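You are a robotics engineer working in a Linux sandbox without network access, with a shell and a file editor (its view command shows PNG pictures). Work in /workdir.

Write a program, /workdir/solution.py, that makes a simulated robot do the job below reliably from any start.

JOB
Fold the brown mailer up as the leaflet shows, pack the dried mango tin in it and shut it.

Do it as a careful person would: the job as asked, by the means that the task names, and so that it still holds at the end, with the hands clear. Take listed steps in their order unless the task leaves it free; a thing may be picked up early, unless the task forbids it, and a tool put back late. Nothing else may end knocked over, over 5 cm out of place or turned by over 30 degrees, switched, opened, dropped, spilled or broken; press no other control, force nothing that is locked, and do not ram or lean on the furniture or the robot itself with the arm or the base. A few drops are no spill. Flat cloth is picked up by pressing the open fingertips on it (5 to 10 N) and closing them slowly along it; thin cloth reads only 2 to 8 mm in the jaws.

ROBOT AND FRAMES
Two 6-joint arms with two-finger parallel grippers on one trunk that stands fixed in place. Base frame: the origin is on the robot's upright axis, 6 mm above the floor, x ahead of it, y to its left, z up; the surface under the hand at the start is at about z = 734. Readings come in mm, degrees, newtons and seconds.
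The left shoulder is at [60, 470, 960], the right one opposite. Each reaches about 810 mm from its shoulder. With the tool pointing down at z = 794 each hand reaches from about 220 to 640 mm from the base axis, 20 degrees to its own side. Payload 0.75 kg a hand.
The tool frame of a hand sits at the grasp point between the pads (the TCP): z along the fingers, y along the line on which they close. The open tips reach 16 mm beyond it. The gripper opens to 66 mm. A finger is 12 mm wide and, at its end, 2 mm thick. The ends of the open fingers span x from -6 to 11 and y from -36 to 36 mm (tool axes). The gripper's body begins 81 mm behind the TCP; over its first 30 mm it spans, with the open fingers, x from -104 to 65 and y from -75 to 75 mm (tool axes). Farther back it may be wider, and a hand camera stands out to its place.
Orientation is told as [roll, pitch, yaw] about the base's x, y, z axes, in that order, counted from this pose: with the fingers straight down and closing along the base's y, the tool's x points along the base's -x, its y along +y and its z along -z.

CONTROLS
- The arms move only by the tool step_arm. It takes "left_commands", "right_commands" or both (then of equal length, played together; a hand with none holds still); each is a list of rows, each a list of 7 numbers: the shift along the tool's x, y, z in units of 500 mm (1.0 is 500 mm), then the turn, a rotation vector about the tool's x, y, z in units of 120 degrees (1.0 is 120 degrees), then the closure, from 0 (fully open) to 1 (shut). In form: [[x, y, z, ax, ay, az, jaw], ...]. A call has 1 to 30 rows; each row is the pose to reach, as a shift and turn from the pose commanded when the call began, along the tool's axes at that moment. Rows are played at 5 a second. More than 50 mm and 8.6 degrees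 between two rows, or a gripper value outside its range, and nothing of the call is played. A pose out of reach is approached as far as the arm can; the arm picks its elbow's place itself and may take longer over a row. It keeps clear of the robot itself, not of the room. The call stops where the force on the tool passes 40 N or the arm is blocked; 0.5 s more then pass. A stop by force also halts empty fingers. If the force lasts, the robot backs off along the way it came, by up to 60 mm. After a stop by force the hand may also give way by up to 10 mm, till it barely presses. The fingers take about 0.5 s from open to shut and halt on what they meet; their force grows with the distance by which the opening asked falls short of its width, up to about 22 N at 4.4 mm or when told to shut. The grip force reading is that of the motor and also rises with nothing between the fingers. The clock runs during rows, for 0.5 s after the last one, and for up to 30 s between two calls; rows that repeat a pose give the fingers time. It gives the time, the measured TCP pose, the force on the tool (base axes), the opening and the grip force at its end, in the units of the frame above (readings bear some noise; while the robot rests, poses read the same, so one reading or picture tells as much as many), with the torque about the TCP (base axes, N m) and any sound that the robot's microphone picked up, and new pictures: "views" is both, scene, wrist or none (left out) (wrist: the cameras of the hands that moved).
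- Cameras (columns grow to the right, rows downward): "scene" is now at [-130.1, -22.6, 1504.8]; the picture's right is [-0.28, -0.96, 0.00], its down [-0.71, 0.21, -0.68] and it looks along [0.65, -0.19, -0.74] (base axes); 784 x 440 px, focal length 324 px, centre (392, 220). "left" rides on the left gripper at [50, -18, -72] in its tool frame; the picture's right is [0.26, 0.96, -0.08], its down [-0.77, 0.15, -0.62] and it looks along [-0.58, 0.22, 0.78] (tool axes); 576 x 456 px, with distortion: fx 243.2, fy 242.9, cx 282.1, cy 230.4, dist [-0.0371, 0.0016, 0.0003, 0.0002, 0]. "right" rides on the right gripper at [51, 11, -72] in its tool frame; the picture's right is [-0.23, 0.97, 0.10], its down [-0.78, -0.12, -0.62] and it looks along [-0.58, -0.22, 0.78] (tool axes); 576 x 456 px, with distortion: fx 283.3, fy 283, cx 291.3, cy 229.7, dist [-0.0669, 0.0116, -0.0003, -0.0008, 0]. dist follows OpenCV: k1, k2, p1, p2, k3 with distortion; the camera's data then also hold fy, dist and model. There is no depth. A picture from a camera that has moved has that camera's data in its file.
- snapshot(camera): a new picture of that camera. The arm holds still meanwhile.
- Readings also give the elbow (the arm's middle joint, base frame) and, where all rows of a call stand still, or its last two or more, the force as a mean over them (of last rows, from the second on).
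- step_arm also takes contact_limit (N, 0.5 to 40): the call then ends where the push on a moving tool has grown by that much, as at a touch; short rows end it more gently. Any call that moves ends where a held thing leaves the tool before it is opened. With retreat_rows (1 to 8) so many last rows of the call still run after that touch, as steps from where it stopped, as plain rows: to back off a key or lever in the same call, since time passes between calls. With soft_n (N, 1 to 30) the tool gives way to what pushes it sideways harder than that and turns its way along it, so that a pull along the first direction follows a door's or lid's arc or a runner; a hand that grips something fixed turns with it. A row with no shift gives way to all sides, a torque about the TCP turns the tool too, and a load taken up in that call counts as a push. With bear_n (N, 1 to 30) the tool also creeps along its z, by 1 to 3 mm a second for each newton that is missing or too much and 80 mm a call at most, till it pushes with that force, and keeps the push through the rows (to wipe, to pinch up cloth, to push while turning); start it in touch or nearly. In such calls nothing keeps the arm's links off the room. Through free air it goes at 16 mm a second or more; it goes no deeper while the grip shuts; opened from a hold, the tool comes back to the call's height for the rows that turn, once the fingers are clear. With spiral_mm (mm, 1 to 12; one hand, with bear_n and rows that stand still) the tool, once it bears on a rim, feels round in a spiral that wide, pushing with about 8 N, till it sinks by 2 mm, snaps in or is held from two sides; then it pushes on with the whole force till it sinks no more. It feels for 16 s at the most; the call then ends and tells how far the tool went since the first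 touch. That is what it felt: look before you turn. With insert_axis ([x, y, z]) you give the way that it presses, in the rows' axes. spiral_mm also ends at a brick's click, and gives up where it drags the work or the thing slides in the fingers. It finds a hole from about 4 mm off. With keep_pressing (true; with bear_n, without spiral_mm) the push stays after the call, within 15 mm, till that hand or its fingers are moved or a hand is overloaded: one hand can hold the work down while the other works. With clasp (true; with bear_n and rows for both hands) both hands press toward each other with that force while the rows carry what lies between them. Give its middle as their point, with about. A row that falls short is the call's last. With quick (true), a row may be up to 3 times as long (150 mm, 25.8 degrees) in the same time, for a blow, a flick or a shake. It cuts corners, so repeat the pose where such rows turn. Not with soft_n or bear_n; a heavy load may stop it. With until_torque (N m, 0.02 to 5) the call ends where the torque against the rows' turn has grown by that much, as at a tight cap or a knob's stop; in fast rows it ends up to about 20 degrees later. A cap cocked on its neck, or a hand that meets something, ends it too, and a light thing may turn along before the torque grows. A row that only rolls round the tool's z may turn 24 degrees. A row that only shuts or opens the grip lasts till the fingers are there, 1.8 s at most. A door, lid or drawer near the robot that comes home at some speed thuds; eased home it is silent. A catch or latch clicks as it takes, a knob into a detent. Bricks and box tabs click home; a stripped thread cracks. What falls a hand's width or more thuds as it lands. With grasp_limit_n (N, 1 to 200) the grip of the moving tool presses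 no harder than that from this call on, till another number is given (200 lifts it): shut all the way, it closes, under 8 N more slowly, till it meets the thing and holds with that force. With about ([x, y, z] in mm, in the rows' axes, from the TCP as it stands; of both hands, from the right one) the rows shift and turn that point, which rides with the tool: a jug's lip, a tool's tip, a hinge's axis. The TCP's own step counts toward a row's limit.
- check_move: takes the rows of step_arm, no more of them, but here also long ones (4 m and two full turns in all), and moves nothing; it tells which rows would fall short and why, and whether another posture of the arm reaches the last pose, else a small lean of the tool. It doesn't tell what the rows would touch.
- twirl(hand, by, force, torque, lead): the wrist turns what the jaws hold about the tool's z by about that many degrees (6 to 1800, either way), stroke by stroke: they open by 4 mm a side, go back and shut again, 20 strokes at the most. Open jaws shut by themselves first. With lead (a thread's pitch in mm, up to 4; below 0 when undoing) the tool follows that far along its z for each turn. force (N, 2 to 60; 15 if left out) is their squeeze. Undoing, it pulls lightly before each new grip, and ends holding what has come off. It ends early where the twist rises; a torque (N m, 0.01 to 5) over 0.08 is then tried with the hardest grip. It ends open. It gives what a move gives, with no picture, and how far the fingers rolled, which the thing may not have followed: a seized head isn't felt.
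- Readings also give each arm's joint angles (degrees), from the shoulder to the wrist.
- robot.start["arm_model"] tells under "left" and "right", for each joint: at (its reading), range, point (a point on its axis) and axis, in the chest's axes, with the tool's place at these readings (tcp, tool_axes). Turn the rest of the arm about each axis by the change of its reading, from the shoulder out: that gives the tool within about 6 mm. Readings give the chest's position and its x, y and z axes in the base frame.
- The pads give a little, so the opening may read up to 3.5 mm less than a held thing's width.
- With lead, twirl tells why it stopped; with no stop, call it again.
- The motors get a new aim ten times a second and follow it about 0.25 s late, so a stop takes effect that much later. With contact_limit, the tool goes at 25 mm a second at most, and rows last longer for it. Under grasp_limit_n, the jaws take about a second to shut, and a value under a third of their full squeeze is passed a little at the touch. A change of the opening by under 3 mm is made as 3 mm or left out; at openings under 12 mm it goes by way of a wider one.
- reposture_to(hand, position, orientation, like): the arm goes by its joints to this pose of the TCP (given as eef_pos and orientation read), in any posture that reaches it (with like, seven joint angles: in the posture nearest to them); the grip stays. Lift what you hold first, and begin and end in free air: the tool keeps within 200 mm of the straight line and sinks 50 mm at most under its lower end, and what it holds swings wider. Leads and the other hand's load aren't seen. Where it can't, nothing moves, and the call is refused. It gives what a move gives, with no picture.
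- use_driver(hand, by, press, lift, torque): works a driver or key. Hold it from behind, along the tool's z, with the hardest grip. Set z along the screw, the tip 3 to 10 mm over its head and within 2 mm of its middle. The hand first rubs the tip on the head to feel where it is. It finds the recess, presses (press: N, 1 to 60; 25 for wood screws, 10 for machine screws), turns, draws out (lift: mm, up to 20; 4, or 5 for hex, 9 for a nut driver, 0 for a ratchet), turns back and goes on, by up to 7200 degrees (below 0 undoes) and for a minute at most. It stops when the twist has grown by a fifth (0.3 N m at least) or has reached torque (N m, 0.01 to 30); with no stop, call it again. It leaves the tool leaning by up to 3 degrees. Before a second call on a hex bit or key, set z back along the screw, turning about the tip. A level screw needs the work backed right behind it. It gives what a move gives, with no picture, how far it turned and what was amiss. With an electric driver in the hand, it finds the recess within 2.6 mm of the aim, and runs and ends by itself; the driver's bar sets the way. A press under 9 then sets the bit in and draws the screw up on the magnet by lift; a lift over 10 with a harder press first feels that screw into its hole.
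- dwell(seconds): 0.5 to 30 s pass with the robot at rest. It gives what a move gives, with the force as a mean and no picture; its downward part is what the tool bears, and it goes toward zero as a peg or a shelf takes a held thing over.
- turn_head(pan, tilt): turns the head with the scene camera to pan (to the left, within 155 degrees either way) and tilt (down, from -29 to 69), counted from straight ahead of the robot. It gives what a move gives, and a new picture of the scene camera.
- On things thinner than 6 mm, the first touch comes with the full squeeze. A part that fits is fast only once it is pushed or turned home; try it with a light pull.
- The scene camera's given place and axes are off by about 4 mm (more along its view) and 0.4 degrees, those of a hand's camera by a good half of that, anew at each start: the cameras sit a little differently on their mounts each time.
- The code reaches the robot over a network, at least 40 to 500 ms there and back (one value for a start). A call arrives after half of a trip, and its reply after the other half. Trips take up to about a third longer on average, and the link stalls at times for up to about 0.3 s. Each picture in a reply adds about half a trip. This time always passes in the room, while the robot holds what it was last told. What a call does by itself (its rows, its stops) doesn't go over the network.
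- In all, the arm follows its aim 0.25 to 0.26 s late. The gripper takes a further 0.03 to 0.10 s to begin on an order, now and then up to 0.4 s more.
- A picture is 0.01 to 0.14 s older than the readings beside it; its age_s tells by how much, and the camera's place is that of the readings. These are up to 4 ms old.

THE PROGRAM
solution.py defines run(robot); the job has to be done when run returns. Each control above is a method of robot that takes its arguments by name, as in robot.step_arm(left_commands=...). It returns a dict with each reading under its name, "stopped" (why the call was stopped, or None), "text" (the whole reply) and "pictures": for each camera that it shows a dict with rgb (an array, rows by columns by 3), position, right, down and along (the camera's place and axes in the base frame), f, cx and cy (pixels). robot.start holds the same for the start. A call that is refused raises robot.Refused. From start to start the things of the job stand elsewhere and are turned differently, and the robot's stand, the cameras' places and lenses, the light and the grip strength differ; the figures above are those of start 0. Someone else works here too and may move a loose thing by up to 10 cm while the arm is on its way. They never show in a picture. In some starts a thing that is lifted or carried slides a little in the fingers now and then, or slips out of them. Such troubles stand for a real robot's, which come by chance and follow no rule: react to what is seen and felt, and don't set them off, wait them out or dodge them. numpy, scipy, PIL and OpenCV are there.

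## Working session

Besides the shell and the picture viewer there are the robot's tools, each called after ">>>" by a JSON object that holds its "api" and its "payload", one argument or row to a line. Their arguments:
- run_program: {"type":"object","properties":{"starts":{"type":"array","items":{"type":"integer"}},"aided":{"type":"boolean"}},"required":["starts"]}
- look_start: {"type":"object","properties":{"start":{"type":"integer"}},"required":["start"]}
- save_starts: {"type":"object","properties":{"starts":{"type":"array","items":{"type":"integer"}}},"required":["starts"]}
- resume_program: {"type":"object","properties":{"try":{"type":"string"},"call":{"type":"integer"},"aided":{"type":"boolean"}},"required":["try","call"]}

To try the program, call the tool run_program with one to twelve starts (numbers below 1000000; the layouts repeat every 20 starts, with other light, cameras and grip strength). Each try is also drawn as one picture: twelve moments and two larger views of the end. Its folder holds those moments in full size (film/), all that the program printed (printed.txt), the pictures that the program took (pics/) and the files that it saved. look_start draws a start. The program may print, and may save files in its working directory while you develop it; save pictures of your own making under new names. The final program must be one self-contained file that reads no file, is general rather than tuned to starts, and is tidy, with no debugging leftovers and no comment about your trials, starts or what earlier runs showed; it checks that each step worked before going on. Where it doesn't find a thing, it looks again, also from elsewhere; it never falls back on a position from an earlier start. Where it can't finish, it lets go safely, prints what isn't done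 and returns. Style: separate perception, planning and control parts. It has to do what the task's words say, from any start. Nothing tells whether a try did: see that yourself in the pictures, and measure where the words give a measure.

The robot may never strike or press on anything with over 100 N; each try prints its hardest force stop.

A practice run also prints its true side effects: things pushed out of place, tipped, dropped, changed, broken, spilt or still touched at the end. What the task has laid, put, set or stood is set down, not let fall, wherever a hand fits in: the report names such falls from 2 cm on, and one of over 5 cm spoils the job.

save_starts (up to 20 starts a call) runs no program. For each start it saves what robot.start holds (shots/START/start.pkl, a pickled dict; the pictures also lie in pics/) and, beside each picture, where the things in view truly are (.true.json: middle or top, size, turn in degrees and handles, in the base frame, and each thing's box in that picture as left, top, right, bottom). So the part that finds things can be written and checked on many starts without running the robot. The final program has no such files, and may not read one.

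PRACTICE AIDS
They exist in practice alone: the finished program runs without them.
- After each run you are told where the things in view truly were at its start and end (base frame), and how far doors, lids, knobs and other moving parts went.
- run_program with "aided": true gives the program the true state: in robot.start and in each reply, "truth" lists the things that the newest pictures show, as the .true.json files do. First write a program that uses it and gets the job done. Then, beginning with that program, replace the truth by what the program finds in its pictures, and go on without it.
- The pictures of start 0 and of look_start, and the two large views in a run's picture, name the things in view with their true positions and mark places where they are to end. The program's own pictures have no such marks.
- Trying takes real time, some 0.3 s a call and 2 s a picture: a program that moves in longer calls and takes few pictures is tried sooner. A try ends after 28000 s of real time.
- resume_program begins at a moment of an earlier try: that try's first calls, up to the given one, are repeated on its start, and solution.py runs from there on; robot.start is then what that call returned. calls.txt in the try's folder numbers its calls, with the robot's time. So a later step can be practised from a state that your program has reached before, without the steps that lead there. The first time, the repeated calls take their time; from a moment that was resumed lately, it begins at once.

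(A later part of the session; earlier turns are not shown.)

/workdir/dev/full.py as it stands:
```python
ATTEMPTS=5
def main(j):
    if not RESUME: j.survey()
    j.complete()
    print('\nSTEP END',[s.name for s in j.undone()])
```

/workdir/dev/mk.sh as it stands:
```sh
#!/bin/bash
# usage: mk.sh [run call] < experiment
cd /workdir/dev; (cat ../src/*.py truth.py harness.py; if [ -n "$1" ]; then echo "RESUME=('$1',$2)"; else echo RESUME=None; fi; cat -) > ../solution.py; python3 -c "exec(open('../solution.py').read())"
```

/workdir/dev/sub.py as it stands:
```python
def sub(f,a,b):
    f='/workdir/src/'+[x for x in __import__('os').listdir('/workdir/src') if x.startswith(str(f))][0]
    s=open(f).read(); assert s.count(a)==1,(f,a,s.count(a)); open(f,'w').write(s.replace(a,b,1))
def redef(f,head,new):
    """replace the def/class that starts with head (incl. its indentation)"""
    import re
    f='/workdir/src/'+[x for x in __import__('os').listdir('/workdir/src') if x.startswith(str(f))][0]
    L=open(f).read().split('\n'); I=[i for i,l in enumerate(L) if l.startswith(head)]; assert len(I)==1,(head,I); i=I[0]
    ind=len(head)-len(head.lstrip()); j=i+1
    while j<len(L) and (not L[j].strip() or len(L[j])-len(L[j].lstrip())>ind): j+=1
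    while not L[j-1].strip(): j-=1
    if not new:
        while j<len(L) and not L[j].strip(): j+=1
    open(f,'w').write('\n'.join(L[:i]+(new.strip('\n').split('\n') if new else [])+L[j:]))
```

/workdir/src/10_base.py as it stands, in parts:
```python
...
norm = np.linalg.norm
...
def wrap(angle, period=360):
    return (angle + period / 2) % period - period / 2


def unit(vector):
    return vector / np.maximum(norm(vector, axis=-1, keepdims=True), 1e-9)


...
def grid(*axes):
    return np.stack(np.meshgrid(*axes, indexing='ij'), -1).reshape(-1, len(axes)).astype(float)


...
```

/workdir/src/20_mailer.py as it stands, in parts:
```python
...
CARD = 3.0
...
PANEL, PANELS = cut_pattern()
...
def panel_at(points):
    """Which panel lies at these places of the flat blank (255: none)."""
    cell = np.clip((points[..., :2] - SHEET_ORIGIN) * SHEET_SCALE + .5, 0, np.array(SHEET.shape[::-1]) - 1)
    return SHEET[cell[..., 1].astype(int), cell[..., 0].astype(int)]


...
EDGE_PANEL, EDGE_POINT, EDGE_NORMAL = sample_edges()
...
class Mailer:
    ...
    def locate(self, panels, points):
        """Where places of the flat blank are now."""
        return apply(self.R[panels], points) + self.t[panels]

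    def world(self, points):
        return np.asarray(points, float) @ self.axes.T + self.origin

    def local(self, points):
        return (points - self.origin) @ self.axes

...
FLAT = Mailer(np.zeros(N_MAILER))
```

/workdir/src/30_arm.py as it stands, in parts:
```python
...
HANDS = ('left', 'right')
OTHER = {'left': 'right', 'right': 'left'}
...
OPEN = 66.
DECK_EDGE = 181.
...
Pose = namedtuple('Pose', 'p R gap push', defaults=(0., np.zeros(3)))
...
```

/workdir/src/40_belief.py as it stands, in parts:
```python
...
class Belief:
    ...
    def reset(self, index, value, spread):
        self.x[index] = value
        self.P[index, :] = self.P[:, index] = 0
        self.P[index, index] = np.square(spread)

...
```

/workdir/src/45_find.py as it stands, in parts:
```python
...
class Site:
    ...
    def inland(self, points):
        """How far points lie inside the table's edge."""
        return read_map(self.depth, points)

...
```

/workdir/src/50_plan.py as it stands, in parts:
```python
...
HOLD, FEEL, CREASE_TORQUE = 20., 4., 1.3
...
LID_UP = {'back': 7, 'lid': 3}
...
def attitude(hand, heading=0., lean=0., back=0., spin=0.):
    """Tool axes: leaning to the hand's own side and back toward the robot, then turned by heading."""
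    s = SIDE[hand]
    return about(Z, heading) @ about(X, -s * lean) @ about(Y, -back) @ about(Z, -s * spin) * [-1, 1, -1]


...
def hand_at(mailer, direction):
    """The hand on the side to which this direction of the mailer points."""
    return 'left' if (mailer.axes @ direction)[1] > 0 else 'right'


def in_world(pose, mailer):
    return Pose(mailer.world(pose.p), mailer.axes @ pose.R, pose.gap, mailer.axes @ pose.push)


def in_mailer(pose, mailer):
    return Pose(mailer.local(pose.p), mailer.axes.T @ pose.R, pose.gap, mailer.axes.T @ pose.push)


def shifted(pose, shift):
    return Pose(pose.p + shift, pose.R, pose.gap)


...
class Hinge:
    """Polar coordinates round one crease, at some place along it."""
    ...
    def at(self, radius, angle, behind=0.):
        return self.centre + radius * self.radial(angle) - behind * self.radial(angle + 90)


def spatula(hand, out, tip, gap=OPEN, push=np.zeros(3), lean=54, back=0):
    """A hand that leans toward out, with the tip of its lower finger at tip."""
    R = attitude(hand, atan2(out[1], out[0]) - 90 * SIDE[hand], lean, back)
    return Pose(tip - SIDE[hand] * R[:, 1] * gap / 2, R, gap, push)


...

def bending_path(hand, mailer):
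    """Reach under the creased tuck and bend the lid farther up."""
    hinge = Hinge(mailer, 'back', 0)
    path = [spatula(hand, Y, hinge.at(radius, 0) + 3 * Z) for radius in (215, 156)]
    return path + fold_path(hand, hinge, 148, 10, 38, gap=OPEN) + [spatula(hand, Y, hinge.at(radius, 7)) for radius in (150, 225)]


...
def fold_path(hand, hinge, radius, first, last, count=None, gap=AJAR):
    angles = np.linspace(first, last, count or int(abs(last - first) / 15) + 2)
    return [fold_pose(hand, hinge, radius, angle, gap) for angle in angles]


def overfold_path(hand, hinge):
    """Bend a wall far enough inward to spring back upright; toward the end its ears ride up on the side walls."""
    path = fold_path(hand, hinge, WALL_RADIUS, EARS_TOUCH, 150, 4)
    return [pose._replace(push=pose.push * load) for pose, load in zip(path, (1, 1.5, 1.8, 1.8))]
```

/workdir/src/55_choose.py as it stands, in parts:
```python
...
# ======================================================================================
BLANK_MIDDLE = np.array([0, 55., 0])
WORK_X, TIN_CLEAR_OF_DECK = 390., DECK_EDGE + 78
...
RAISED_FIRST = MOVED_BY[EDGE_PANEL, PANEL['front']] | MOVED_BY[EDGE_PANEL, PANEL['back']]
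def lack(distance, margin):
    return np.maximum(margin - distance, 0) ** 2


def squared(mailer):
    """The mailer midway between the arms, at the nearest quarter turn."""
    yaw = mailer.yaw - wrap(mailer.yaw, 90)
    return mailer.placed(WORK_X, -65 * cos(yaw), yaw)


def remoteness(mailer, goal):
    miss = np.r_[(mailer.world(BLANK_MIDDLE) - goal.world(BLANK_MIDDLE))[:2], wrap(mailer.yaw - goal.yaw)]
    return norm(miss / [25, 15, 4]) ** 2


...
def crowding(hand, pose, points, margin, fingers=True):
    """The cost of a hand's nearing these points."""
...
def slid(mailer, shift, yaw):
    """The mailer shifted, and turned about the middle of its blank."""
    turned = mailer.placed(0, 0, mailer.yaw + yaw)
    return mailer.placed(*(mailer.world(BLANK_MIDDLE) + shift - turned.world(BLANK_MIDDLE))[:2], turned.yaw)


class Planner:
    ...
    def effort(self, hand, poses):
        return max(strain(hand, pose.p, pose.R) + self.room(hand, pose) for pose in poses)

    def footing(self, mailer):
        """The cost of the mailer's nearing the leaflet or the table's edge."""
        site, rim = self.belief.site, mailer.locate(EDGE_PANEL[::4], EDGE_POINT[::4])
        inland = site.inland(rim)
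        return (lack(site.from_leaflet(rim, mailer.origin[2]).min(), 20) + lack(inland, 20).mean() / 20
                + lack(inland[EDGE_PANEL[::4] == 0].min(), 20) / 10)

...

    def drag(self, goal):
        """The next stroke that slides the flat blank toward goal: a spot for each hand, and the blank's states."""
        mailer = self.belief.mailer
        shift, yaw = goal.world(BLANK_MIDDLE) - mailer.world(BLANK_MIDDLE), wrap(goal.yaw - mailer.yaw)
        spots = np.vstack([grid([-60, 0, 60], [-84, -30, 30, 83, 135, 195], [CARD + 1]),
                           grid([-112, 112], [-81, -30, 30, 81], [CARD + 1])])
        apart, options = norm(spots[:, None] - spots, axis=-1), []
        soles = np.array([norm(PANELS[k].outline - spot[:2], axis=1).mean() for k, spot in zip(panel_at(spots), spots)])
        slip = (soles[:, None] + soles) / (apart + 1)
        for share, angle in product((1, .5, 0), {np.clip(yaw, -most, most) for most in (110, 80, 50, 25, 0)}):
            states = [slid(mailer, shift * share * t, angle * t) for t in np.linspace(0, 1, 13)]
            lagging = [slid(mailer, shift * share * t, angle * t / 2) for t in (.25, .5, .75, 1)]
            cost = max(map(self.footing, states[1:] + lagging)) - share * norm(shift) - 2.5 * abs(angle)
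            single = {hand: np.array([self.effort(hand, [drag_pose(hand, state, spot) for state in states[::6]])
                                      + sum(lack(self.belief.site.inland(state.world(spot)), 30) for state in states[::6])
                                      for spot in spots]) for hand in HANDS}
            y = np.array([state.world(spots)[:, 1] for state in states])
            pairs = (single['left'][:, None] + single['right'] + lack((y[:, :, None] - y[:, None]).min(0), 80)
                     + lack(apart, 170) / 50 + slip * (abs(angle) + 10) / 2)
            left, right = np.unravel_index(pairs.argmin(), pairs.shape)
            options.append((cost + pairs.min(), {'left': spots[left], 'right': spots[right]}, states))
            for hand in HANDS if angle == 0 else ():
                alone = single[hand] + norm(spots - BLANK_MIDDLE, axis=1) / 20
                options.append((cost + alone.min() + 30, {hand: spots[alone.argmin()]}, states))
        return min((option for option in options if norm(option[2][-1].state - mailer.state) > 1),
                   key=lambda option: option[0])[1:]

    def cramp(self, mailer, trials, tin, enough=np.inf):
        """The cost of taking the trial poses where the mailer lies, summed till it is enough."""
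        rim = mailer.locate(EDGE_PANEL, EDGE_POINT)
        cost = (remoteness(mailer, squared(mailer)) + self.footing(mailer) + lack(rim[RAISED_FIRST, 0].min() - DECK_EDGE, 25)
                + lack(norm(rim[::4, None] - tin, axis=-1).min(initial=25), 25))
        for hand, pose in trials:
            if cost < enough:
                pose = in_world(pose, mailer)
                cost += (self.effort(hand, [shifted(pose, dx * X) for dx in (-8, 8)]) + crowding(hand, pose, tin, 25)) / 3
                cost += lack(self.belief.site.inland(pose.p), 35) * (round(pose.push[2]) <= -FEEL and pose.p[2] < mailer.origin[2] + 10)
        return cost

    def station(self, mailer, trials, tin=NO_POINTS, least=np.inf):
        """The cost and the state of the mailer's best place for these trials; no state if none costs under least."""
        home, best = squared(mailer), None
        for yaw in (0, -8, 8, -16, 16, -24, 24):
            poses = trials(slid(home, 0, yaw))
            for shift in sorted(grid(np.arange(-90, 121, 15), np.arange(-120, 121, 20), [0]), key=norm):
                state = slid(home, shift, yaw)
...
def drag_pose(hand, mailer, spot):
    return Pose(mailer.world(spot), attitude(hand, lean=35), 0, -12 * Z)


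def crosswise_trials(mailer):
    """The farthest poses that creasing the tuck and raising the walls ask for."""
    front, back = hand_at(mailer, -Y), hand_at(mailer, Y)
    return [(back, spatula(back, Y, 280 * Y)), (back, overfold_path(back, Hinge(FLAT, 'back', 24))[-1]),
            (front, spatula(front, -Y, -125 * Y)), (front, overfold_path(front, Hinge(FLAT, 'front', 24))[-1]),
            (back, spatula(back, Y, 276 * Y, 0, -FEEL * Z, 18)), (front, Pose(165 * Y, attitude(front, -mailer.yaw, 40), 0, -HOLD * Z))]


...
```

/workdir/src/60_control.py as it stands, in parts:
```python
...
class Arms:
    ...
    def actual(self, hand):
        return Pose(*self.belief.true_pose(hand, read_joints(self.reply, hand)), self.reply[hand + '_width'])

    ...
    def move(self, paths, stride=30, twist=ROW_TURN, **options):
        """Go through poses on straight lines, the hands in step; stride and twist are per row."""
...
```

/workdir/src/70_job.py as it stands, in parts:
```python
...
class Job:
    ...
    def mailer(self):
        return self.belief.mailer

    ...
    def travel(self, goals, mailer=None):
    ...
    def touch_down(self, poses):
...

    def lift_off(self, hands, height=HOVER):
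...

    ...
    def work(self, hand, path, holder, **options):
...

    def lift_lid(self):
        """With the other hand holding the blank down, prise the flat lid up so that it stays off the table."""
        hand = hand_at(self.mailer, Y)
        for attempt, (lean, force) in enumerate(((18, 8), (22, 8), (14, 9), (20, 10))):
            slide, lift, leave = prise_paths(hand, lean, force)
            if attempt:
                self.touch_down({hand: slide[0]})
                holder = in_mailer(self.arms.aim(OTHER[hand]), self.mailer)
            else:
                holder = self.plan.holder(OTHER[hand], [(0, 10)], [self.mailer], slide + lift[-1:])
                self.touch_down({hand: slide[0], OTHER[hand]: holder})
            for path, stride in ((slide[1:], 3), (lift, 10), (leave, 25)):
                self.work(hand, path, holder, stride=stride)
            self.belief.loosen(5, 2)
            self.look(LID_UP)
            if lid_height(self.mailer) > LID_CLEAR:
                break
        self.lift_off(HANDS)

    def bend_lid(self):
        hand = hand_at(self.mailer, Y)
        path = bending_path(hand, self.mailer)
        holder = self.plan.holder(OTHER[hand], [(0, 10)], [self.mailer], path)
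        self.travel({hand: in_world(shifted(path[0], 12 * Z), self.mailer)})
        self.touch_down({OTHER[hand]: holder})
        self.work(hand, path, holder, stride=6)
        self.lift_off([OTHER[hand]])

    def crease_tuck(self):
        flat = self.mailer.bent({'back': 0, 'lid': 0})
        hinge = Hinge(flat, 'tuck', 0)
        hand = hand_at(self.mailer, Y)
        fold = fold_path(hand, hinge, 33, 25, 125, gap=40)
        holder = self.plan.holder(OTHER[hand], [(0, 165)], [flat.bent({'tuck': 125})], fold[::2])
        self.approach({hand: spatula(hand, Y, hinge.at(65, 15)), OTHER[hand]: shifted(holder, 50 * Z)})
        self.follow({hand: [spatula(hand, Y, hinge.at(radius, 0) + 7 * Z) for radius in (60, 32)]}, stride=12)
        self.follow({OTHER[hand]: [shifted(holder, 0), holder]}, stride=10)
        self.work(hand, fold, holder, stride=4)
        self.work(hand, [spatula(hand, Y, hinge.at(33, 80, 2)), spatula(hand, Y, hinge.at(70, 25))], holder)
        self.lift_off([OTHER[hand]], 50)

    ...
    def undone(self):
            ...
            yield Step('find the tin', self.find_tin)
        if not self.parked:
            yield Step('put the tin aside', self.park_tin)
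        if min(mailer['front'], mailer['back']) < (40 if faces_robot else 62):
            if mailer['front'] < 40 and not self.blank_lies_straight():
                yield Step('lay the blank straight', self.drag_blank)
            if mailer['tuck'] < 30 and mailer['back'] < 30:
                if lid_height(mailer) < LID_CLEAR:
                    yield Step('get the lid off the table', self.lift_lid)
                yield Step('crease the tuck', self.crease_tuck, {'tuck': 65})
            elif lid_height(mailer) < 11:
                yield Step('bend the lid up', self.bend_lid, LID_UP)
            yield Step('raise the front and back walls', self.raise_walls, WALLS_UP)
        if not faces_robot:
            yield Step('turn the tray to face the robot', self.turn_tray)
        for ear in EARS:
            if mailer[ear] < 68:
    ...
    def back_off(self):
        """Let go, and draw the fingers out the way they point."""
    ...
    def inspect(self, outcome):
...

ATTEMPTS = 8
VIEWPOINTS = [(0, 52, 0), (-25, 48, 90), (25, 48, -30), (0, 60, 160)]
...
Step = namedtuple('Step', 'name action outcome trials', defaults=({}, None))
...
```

```bash
cd /workdir && cat dev/truth.py src/30_arm.py; dev/mk.sh 095_start6 31 <<'E'
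def tyaw(r):
    return [t for t in r['truth'] if t['name']=='brown mailer'][0]['yaw']
def main(j):
    for lean,follow,force,gap in ((35,0,12,0),(35,1,12,0),(10,0,12,0),(10,1,12,0),(35,0,7,0)):
      for ang in (40,-40):
        m=j.mailer
        a,b=np.array([112,-81,CARD+1.]),np.array([-112,81,CARD+1.])
        if abs((m.world(a)-m.world(b))[1])<abs((m.world(a*[-1,1,1])-m.world(b*[-1,1,1]))[1]) and ang<0: a,b=a*[-1,1,1],b*[-1,1,1]
        mid=slid(m,0,ang/2)
        a,b=max(((a,b),(a*[-1,1,1],b*[-1,1,1])),key=lambda p:abs((mid.world(p[0])-mid.world(p[1]))[1]))
        spots=dict(zip(HANDS,sorted((a,b),key=lambda p:-mid.world(p)[1])))
        states=[slid(m,0,ang*t) for t in np.linspace(0,1,13)]
        def dp(hand,st,spot): return Pose(st.world(spot),attitude(hand,follow*wrap(st.yaw-mid.yaw),lean),gap,-force*Z)
        try:
            j.touch_down({h:in_mailer(dp(h,m,s),m) for h,s in spots.items()}); y0=j.mailer.yaw
            j.arms.move({h:[dp(h,b,s)._replace(push=force/3*unit(b.world(s)-a.world(s))+b.axes@unit(s)*1.5-force*Z) for a,b in zip(states,states[1:])] for h,s in spots.items()},stride=15)
            tips={h:j.arms.actual(h).p for h in HANDS}
            j.belief.reset([0,1,3],states[-1].state[[0,1,3]],[8,8,4]); j.lift_off(spots); j.inspect({})
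            print('RES',lean,follow,force,ang,'got',round(wrap(j.mailer.yaw-y0)),[(spots[h][:2],(j.mailer.local(tips[h])-spots[h])[:2].round()) for h in HANDS])
        except Setback as e: print('RES',e); j.back_off(); j.inspect({})
E
```

```text
TRUE_NAME={'front wall':'front','back wall':'back','lid':'lid','tuck flap':'tuck'}
for _s,_n in((-1,'left'),(1,'right')):
    TRUE_NAME.update({f'{_n} {a}':(b,_s) for a,b in(('front ear','front ear'),('back ear','back ear'),('lid wing','wing'),('outer wall','outer'),('wall top','top'),('inner wall','inner'))})
def short(n): return n[:2] if isinstance(n,str) else {'front ear':'fe','back ear':'be'}.get(n[0],n[0][0])+'-+'[n[1]>0]
def true_thing(r,name):
    for t in r.get('truth') or []:
        if t['name']==name: return t
def true_angles(r): return {TRUE_NAME[t['name'][13:]]:t['now'] for t in r.get('truth') or [] if 'now' in t and t['name'][13:] in TRUE_NAME}
def true_pose(r):
    t=true_thing(r,'brown mailer')
    return t and np.array([*t['centre'][:2],t['centre'][2]-1.5,t['yaw']])
def true_text(r):
    t=true_thing(r,'brown mailer'); a=true_angles(r)
    return (f"[{t['centre'][0]:.0f} {t['centre'][1]:.0f} {t['centre'][2]:.0f} y{t['yaw']:.0f} t{t['tilt']:.0f}] " if t else '')+' '.join(f'{short(n)}{a[n]:.0f}' if a[n]>0 else f'{short(n)}({a[n]:.0f})' for n in PANEL if n in a and abs(a[n])>2)
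# ======================================================================================
# Model of the arms
# ======================================================================================
HANDS = ('left', 'right')
OTHER = {'left': 'right', 'right': 'left'}
SIDE = {'left': 1, 'right': -1}
SHOULDER = {hand: np.array([60.1, 470 * SIDE[hand], 959.9]) for hand in HANDS}
UPPER_ARM, FOREARM, HAND_LENGTH = np.array([60., 0, 300]), 300., 199.7
JOINT_LOW, JOINT_HIGH = np.array([-175, -104, 2, -175, -105, -175]), np.array([175, 70, 178, 175, 126, 175])
TIP = np.array([3.4, 0, 16.5])
OPEN = 66.
DECK_EDGE = 181.
DECK = np.array([[[-300, -600, 772], [DECK_EDGE, 600, 836]]])

Pose = namedtuple('Pose', 'p R gap push', defaults=(0., np.zeros(3)))
Pose.__doc__ = 'A hand: the point between its fingertips, its axes, its opening, the force it exerts.'


class Chain:
    """The links of one arm at the joint angles q."""

    def __init__(self, hand, q):
        s = -SIDE[hand]
        steps = turn([s * q[0] * Z, q[1] * Y, q[2] * Y, s * q[3] * Z, q[4] * Y, s * q[5] * Z])
        frames = [steps[0]]
        for step in steps[1:]:
            frames.append(frames[-1] @ step)
        self.upper, self.fore, self.R = frames[1], frames[2], frames[5]
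        self.elbow = SHOULDER[hand] + self.upper @ UPPER_ARM
        self.wrist = self.elbow + self.fore[:, 2] * FOREARM
        self.tcp = self.wrist + self.R[:, 2] * HAND_LENGTH
        self.tip = self.tcp + self.R @ TIP
        self.axes = apply(np.array(frames), [s * Z, Y, Y, s * Z, Y, s * Z])
        joints = np.array([SHOULDER[hand]] * 2 + [self.elbow] + [self.wrist] * 3)
        self.levers = np.cross(self.axes, self.tip - joints)


def solve_joints(hand, tip, R):
    """Joint angles for fingertip poses, and how far each is from the end of the arm's reach."""
    s, upper, crank = -SIDE[hand], norm(UPPER_ARM), atan2(UPPER_ARM[0], UPPER_ARM[2])
    wrist = tip - R @ (TIP + Z * HAND_LENGTH) - SHOULDER[hand]
    span = norm(wrist, axis=-1)
    waist, slope = atan2(wrist[..., 1], wrist[..., 0]), acos(wrist[..., 2] / span)
    near = acos((upper ** 2 + span ** 2 - FOREARM ** 2) / (2 * upper * span))
    far = acos((FOREARM ** 2 + span ** 2 - upper ** 2) / (2 * FOREARM * span))
    W = np.swapaxes(about(Z, waist) @ about(Y, slope + far), -1, -2) @ R
    q = [s * waist, slope - near - crank, near + far + crank, s * atan2(W[..., 1, 2], W[..., 0, 2]),
         acos(W[..., 2, 2]), s * atan2(W[..., 2, 1], -W[..., 2, 0])]
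    return np.stack(q, -1), upper + FOREARM - span


def flipped_wrist(q):
    return wrap(q * [1, 1, 1, 1, -1, 1] + [0, 0, 0, 180, 0, 180])


@lru_cache(maxsize=512)
def hand_boxes(hand, gap):
    """Boxes round a hand, as low and high corners from its fingertips: fingers first, camera last."""
    slices = [(-8, 8, 9, -16, 0), (-15, 12, 16, -32, -16), (-22, 18, 22, -50, -32), (-30, 26, 25, -96, -50)]
    boxes = [[(x0, min(s * gap / 2, s * (gap / 2 + thick)), z0), (x1, max(s * gap / 2, s * (gap / 2 + thick)), z1)]
             for x0, x1, thick, z0, z1 in slices for s in (-1, 1)]
    eye = -15 * SIDE[hand]
    boxes += [[(-26, -76, -128), (24, 76, -94)], [(-44, -22, -165), (22, 22, -96)],
              [(-32, -32, -250), (30, 32, -160)], [(-108, -23, -158), (-44, 23, -102)],
              [(24, eye - 20, -118), (66, eye + 20, -82)]]
    return np.array(boxes, float)


@lru_cache(maxsize=512)
def hand_points(hand, gap):
    """Points on the outside of a hand, from its fingertips: 32 on the fingers, then the body."""
    rings = [(-5, 5, 2, 0), (-13, 10, 11, -22), (-21, 17, 22, -47), (-30, 26, 25, -73)]
    fingers = [(x, s * (gap / 2 + y), z)
               for x0, x1, thick, z in rings for s in (-1, 1) for x in (x0, x1) for y in (0, thick)]
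    body = [grid(*(np.linspace(a, b, int((b - a) / 30) + 2) for a, b in zip(*box)))
            for box in hand_boxes(hand, gap)[8:]]
    return np.vstack([fingers] + body)


def box_distance(points, boxes):
    """The distance from each point to the nearest box; below zero inside."""
    beyond = np.maximum(boxes[:, 0] - points[..., None, :], points[..., None, :] - boxes[:, 1])
    return (norm(np.maximum(beyond, 0), axis=-1) + np.minimum(beyond.max(-1), 0)).min(-1)


def box_hides(eye, points, boxes):
    """Whether any box lies between the eye and each point."""
    way = (points - eye)[:, None, None] + 1e-9
    cuts = (boxes - eye) / way
    return (np.maximum(cuts.min(2).max(-1), 0) < np.minimum(cuts.max(2).min(-1), 1)).any(1)
```

>>> {"api": "resume_program", "payload": {
  "try": "095_start6",
  "call": 31,
  "aided": true
}}

```text
start 6: the program ran to its end; ended at 295 s after 80 calls; force stops 0; side effects: none; picture: runs/101_start6/film.png
truly, at the start (base frame, mm): brown mailer middle [338.0, 115.0, 746.0], turned -112.0 degrees; dried mango tin middle [489.0, -259.0, 761.0], turned 120.0 degrees; brown mailer inside top [341.0, 113.0, 747.0], turned -112.0 degrees; brown mailer front wall middle [261.0, 145.0, 746.0], turned to 0.0 degrees (shut 90.0, open 0.0); brown mailer right inner wall middle [273.0, -49.0, 746.0], turned to 0.0 degrees (shut 90.0, open 0.0); brown mailer back wall middle [415.0, 84.0, 746.0], turned to -0.0 degrees (shut 90.0, open 0.0); brown mailer right wall top middle [284.0, -22.0, 746.0], turned to 0.0 degrees (shut 90.0, open 0.0); brown mailer left outer wall middle [381.0, 224.0, 746.0], turned to -0.0 degrees (shut 90.0, open 0.0); brown mailer right outer wall middle [294.0, 6.0, 746.0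], turned to -0.0 degrees (shut 90.0, open 0.0); brown mailer left front ear middle [303.0, 249.0, 746.0], turned to -0.0 degrees (shut 90.0, open 0.0); brown mailer right back ear middle [372.0, -19.0, 746.0], turned to 0.0 degrees (shut 90.0, open 0.0); brown mailer left back ear middle [455.0, 189.0, 746.0], turned to 0.0 degrees (shut 90.0, open 0.0); brown mailer right front ear middle [220.0, 41.0, 746.0], turned to -0.0 degrees (shut 90.0, open 0.0); brown mailer left wall top middle [392.0, 252.0, 746.0], turned to 0.0 degrees (shut 90.0, open 0.0); brown mailer left inner wall middle [402.0, 279.0, 746.0], turned to 0.0 degrees (shut 90.0, open 0.0); brown mailer lid middle [491.0, 55.0, 746.0], turned to -0.0 degrees (shut 90.0, open 0.0)
truly, at the end (base frame, mm): brown mailer middle [451.0, 74.0, 746.0], turned 178.0 degrees; dried mango tin middle [557.0, -298.0, 761.0], turned 97.0 degrees; brown mailer inside top [450.0, 70.0, 748.0], turned 178.0 degrees; brown mailer tuck flap middle [444.0, -168.0, 746.0], turned to 0.0 degrees (shut 90.0, open 0.0); brown mailer front wall middle [453.0, 157.0, 746.0], turned to 0.0 degrees (shut 90.0, open 0.0); brown mailer right front ear middle [341.0, 159.0, 746.0], turned to 0.1 degrees (shut 90.0, open 0.0); brown mailer lid middle [446.0, -91.0, 746.0], turned to 0.0 degrees (shut 90.0, open 0.0); brown mailer right lid wing middle [347.0, -89.0, 746.0], turned to 0.1 degrees (shut 90.0, open 0.0); brown mailer left front ear middle [565.0, 153.0, 746.0], turned to 0.0 degrees (shut 90.0, open 0.0); brown mailer right outer wall middle [333.0, 77.0, 746.0], turned to 0.0 degrees (shut 90.0, open 0.0); brown mailer left lid wing middle [545.0, -94.0, 746.0], turned to 0.1 degrees (shut 90.0, open 0.0);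 brown mailer right wall top middle [303.0, 78.0, 746.0], turned to 0.2 degrees (shut 90.0, open 0.0); brown mailer back wall middle [448.0, -9.0, 746.0], turned to -0.0 degrees (shut 90.0, open 0.0); brown mailer right inner wall middle [274.0, 79.0, 746.0], turned to -0.0 degrees (shut 90.0, open 0.0); brown mailer right back ear middle [336.0, -5.0, 746.0], turned to 0.0 degrees (shut 90.0, open 0.0); brown mailer left outer wall middle [568.0, 71.0, 746.0], turned to 0.0 degrees (shut 90.0, open 0.0)
truly, parts that move: brown mailer front wall turns from 90 (shut) to 0 (open) degrees: 0 at the start, 0 to 0.1 on the way, 0 at the end; brown mailer right inner wall turns from 90 (shut) to 0 (open) degrees: 0 at the start, 0 to 0 on the way, -0 at the end; brown mailer back wall turns from 90 (shut) to 0 (open) degrees: -0 at the start, -0 to -0 on the way, -0 at the end; brown mailer right wall top turns from 90 (shut) to 0 (open) degrees: 0 at the start, 0 to 0.3 on the way, 0.2 at the end; brown mailer left outer wall turns from 90 (shut) to 0 (open) degrees: -0 at the start, -0 to -0 on the way, 0 at the end; brown mailer right outer wall turns from 90 (shut) to 0 (open) degrees: -0 at the start, -0 to -0 on the way, 0 at the end; brown mailer left front ear turns from 90 (shut) to 0 (open) degrees: -0 at the start, -0 to -0 on the way, 0 at the end; brown mailer right back ear turns from 90 (shut) to 0 (open) degrees: 0 at the start, -0.1 to 0 on the way, 0 at the end
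```

```bash
cd /workdir && grep -v look $(ls -d runs/* | tail -1)/printed.txt | cut -c1-200 | grep -v '^ *$'
```

```text
RES 35 0 12 40 got 33 [(array([-112.,  -81.]), array([ 12., -17.])), (array([112.,  81.]), array([3., 4.]))]
RES 35 0 12 -40 got -36 [(array([-112.,  -81.]), array([-7.,  7.])), (array([112.,  81.]), array([ 0., -5.]))]
RES 35 1 12 40 got 37 [(array([-112.,  -81.]), array([ 6., -7.])), (array([112.,  81.]), array([ 4., -1.]))]
RES 35 1 12 -40 got -38 [(array([-112.,  -81.]), array([-5.,  1.])), (array([112.,  81.]), array([ 3., -3.]))]
RES 10 0 12 40 got 36 [(array([-112.,  -81.]), array([  8., -14.])), (array([112.,  81.]), array([-2., 11.]))]
RES 10 0 12 -40 got -35 [(array([-112.,  -81.]), array([-5.,  8.])), (array([112.,  81.]), array([ 0., -4.]))]
RES 10 1 12 40 got 36 [(array([-112.,  -81.]), array([  7., -12.])), (array([112.,  81.]), array([ 2., -0.]))]
RES 10 1 12 -40 got -37 [(array([-112.,  -81.]), array([-4.,  1.])), (array([112.,  81.]), array([ 1., -3.]))]
RES 35 0 7 40 got 32 [(array([-112.,  -81.]), array([ 14., -18.])), (array([112.,  81.]), array([-1., 11.]))]
RES 35 0 7 -40 got -35 [(array([-112.,  -81.]), array([-10.,   9.])), (array([112.,  81.]), array([ 2., -6.]))]
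```

```bash
cd /workdir && python3 - <<'E'
exec(open('/workdir/dev/sub.py').read())
redef(55,'    def drag(self',"""
    def turning_place(self, goal):
        \"\"\"The blank's state at the place nearest to goal where it has room to turn to the goal's yaw.\"\"\"
        yaws = wrap(self.belief.mailer.yaw - goal.yaw) * np.linspace(0, 1, 9)

        def cost(shift):
            return norm(shift) / 3 + max(map(self.footing, [goal] + [slid(goal, shift, yaw) for yaw in yaws]))

        return slid(goal, min(grid(np.arange(-75, 151, 25), np.arange(-150, 151, 25), [0]), key=cost), 0)

    def drag(self, goal):
        \"\"\"The next stroke that slides the flat blank toward goal: a spot for each hand, and the blank's states.\"\"\"
        mailer, goal = self.belief.mailer, self.turning_place(goal)
        shift, yaw = goal.world(BLANK_MIDDLE) - mailer.world(BLANK_MIDDLE), wrap(goal.yaw - mailer.yaw)
        spots = np.vstack([grid([-60, 0, 60], [-84, -30, 30, 83, 135, 195], [CARD + 1]),
                           grid([-112, 112], [-81, -30, 30, 81], [CARD + 1]), grid([-98, 98], [165], [CARD + 1])])
        apart, options = norm(spots[:, None] - spots, axis=-1), []
        soles = np.array([norm(PANELS[k].outline - spot[:2], axis=1).mean() for k, spot in zip(panel_at(spots), spots)])
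        slip = ((soles[:, None] + soles) / (apart + 1)) ** 2
        for share, angle in product((1, .5, 0), {np.clip(yaw, -most, most) for most in (65, 45, 25, 0)}):
            states = [slid(mailer, shift * share * t, angle * t) for t in np.linspace(0, 1, 13)]
            lagging = [slid(mailer, shift * share * t, angle * t / 2) for t in (.25, .5, .75, 1)]
            cost = max(map(self.footing, states + lagging)) - share * norm(shift) - 2.5 * abs(angle)
            single = {hand: np.array([self.effort(hand, [drag_pose(hand, state, spot) for state in states[::6]])
                                      + sum(lack(self.belief.site.inland(state.world(spot)), 35) for state in states[::4])
                                      for spot in spots]) for hand in HANDS}
            y = np.array([state.world(spots)[:, 1] for state in states])
            pairs = (single['left'][:, None] + single['right'] + lack((y[:, :, None] - y[:, None]).min(0), 80)
                     + lack(apart, 170) / 50 + slip * (abs(angle) + 10) * 2)
            left, right = np.unravel_index(pairs.argmin(), pairs.shape)
            options.append((cost + pairs.min(), {'left': spots[left], 'right': spots[right]}, states))
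            for hand in HANDS if angle == 0 else ():
                alone = single[hand] + norm(spots - BLANK_MIDDLE, axis=1) / 20
                options.append((cost + alone.min() + 30, {hand: spots[alone.argmin()]}, states))
        return min((option for option in options if norm(option[2][-1].state - mailer.state) > 1),
                   key=lambda option: option[0])[1:]
""")
redef(55,'    def cramp(self',"""
    def cramp(self, mailer, trials, tin, enough=np.inf):
        \"\"\"The cost of taking the trial poses where the mailer lies, summed till it is enough.\"\"\"
        rim = mailer.locate(EDGE_PANEL, EDGE_POINT)
        cost = (remoteness(mailer, squared(mailer)) + self.footing(mailer) + lack(rim[RAISED_FIRST, 0].min() - DECK_EDGE, 25)
                + lack(norm(rim[::4, None] - tin, axis=-1).min(initial=25), 25))
        if mailer['back'] < 40:
            cost += lack(self.belief.site.inland(mailer.world(LID_MIDDLE)), 30) + lack(abs(self.overhang(mailer)), 38)
        for hand, pose in trials:
            if cost < enough:
                pose = in_world(pose, mailer)
                cost += (self.effort(hand, [shifted(pose, dx * X) for dx in (-8, 8)]) + crowding(hand, pose, tin, 25)) / 3
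        return cost

    def overhang(self, mailer):
        \"\"\"How far the end of the flat lid lies beyond the table's edge.\"\"\"
        return -self.belief.site.inland(mailer.world(272 * Y))
""")
sub(55,"""overfold_path(front, Hinge(FLAT, 'front', 24))[-1]),
            (back, spatula(back, Y, 276 * Y, 0, -FEEL * Z, 18)), (front, Pose(165 * Y, attitude(front, -mailer.yaw, 40), 0, -HOLD * Z))]""",
"""overfold_path(front, Hinge(FLAT, 'front', 24))[-1]),
            (back, spatula(back, Y, 276 * Y, lean=18)), (front, Pose(LID_MIDDLE, attitude(front, -mailer.yaw, 40)))]""")
sub(55,"BLANK_MIDDLE = np.array([0, 55., 0])","BLANK_MIDDLE, LID_MIDDLE = 55 * Y, 165 * Y")
redef(50,'def bending_path','''
def bending_path(hand, mailer, reach, height):
    """Reach under the end of the lid at this height, and bend the lid up so that it stays off the table."""
    hinge = Hinge(mailer, 'back', 0)
    return ([spatula(hand, Y, hinge.at(reach + beyond, 0) + height * Z) for beyond in (60, 8)]
            + fold_path(hand, hinge, reach, 10, 40, gap=OPEN) + [spatula(hand, Y, hinge.at(reach + beyond, 7)) for beyond in (2, 75)])
''')
redef(70,'    def bend_lid','''
    def bend_lid(self):
        """Bend the lid up by its tuck, which is creased or juts out beyond the table."""
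        hand = hand_at(self.mailer, Y)
        path = bending_path(hand, self.mailer, *((186, -9) if self.mailer['tuck'] < 30 else (148, 3)))
        holder = self.plan.holder(OTHER[hand], [(0, 10)], [self.mailer], path)
        self.travel({hand: in_world(shifted(path[0], 25 * Z), self.mailer)})
        self.touch_down({OTHER[hand]: holder})
        self.work(hand, path, holder, stride=6)
        self.lift_off([OTHER[hand]])
''')
sub(70,"yield Step('get the lid off the table', self.lift_lid)","yield Step('get the lid off the table', self.bend_lid if self.plan.overhang(mailer) > 0 else self.prise_lid, LID_UP)")
sub(70,"def lift_lid(","def prise_lid(")
sub(70,"[(0, 165)]","[LID_MIDDLE[:2]]")
sub(70,"ATTEMPTS = 8","ATTEMPTS = 12")
E
python3 dev/maps.py 7 8 6 1 11 18 12 2
```

```text
7 park ([359, -425, 3], [0, 'right', 0, 0]) 435,-85,0 32 | 0,-84/112,81>406,-64,-81 -112,81/0,-84>445,-108,-16 0,135/-112,-81>435,-85,0 
     465,-20,-90 fe+15 -> 437,-5,-106 be+42 fe-40 -> 465,-20,-90 be-15 S-14 -> 451,-12,-98 S+17 W-12 W+27 L22 13s
8 park ([459, -375, -131], [2, 'right', 180, 0]) 383,44,172 14 | -98,165/0,-84>403,156,-91 -112,-30/112,30>377,115,-156 -112,-81/112,81>408,119,-188 -112,-81/60,195>383,44,-188 
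     361,52,-82 fe+24 -> 331,-32,-98 be+24 -> 405,20,-90 fe-2 be-2 S-2 S+2 W-2 -> 331,-32,-98 W+18 -> 390,0,-90 L0 12s
6 park ([559, -300, -83], [3, 'right', 180, 0]) 390,65,180 0 | 0,-84/98,165>387,65,-177 
     405,0,-90 fe+0 be+5 fe-0 -> 330,0,-90 be-5 S-5 S+5 W-5 W+5 -> 390,0,-90 L0 8s
1 park ([584, -300, 38], [0, 'right', 0, 0]) 382,64,188 9 | -112,-81/60,195>357,114,188 -112,-81/98,165>382,64,188 
     405,0,-90 fe+1 be+0 fe-1 be-0 S-0 S+0 W-0 W+0 L9 9s
11 park ([509, -350, -10], [3, 'right', 0, 0]) 345,145,180 44 | -112,81/112,30>331,278,-134 -112,-81/98,165>370,295,-180 -112,-81/60,195>345,145,-180 
     390,-20,-90 fe+2 be+1 fe-10 be-1 S-1 S+1 W-1 W+1 -> 376,8,-98 L4 11s
18 park ([584, -275, 11], [1, 'right', 0, 0]) 390,-65,0 0 | 98,165/-112,-81>371,-65,7 
     405,0,-90 fe+1 be+10 fe-1 -> 360,0,-90 be-1 S-1 S+1 W-13 W+1 L2 9s
12 park ([584, -250, -4], [2, 'right', 0, 0]) 405,65,180 2 | 0,30>428,60,155 112,-81/-98,165>405,65,180 
     405,0,-90 fe+1 be+14 fe-1 be-0 S-0 S+0 W-0 W+0 L0 9s
2 park ([334, -425, 12], [0, 'right', 0, 0]) 405,65,180 2 | -112,81/112,81>383,60,-157 -112,-81/98,165>405,65,-180 
     405,0,-90 fe+0 be+0 fe-0 be-0 S-0 S+0 W-0 W+0 L3 9s
```

```bash
cd /workdir && dev/mk.sh < dev/full.py && echo ok; sed -i 's/ATTEMPTS=5/ATTEMPTS=7/' dev/full.py; dev/mk.sh < dev/full.py
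```

```text
ok
```

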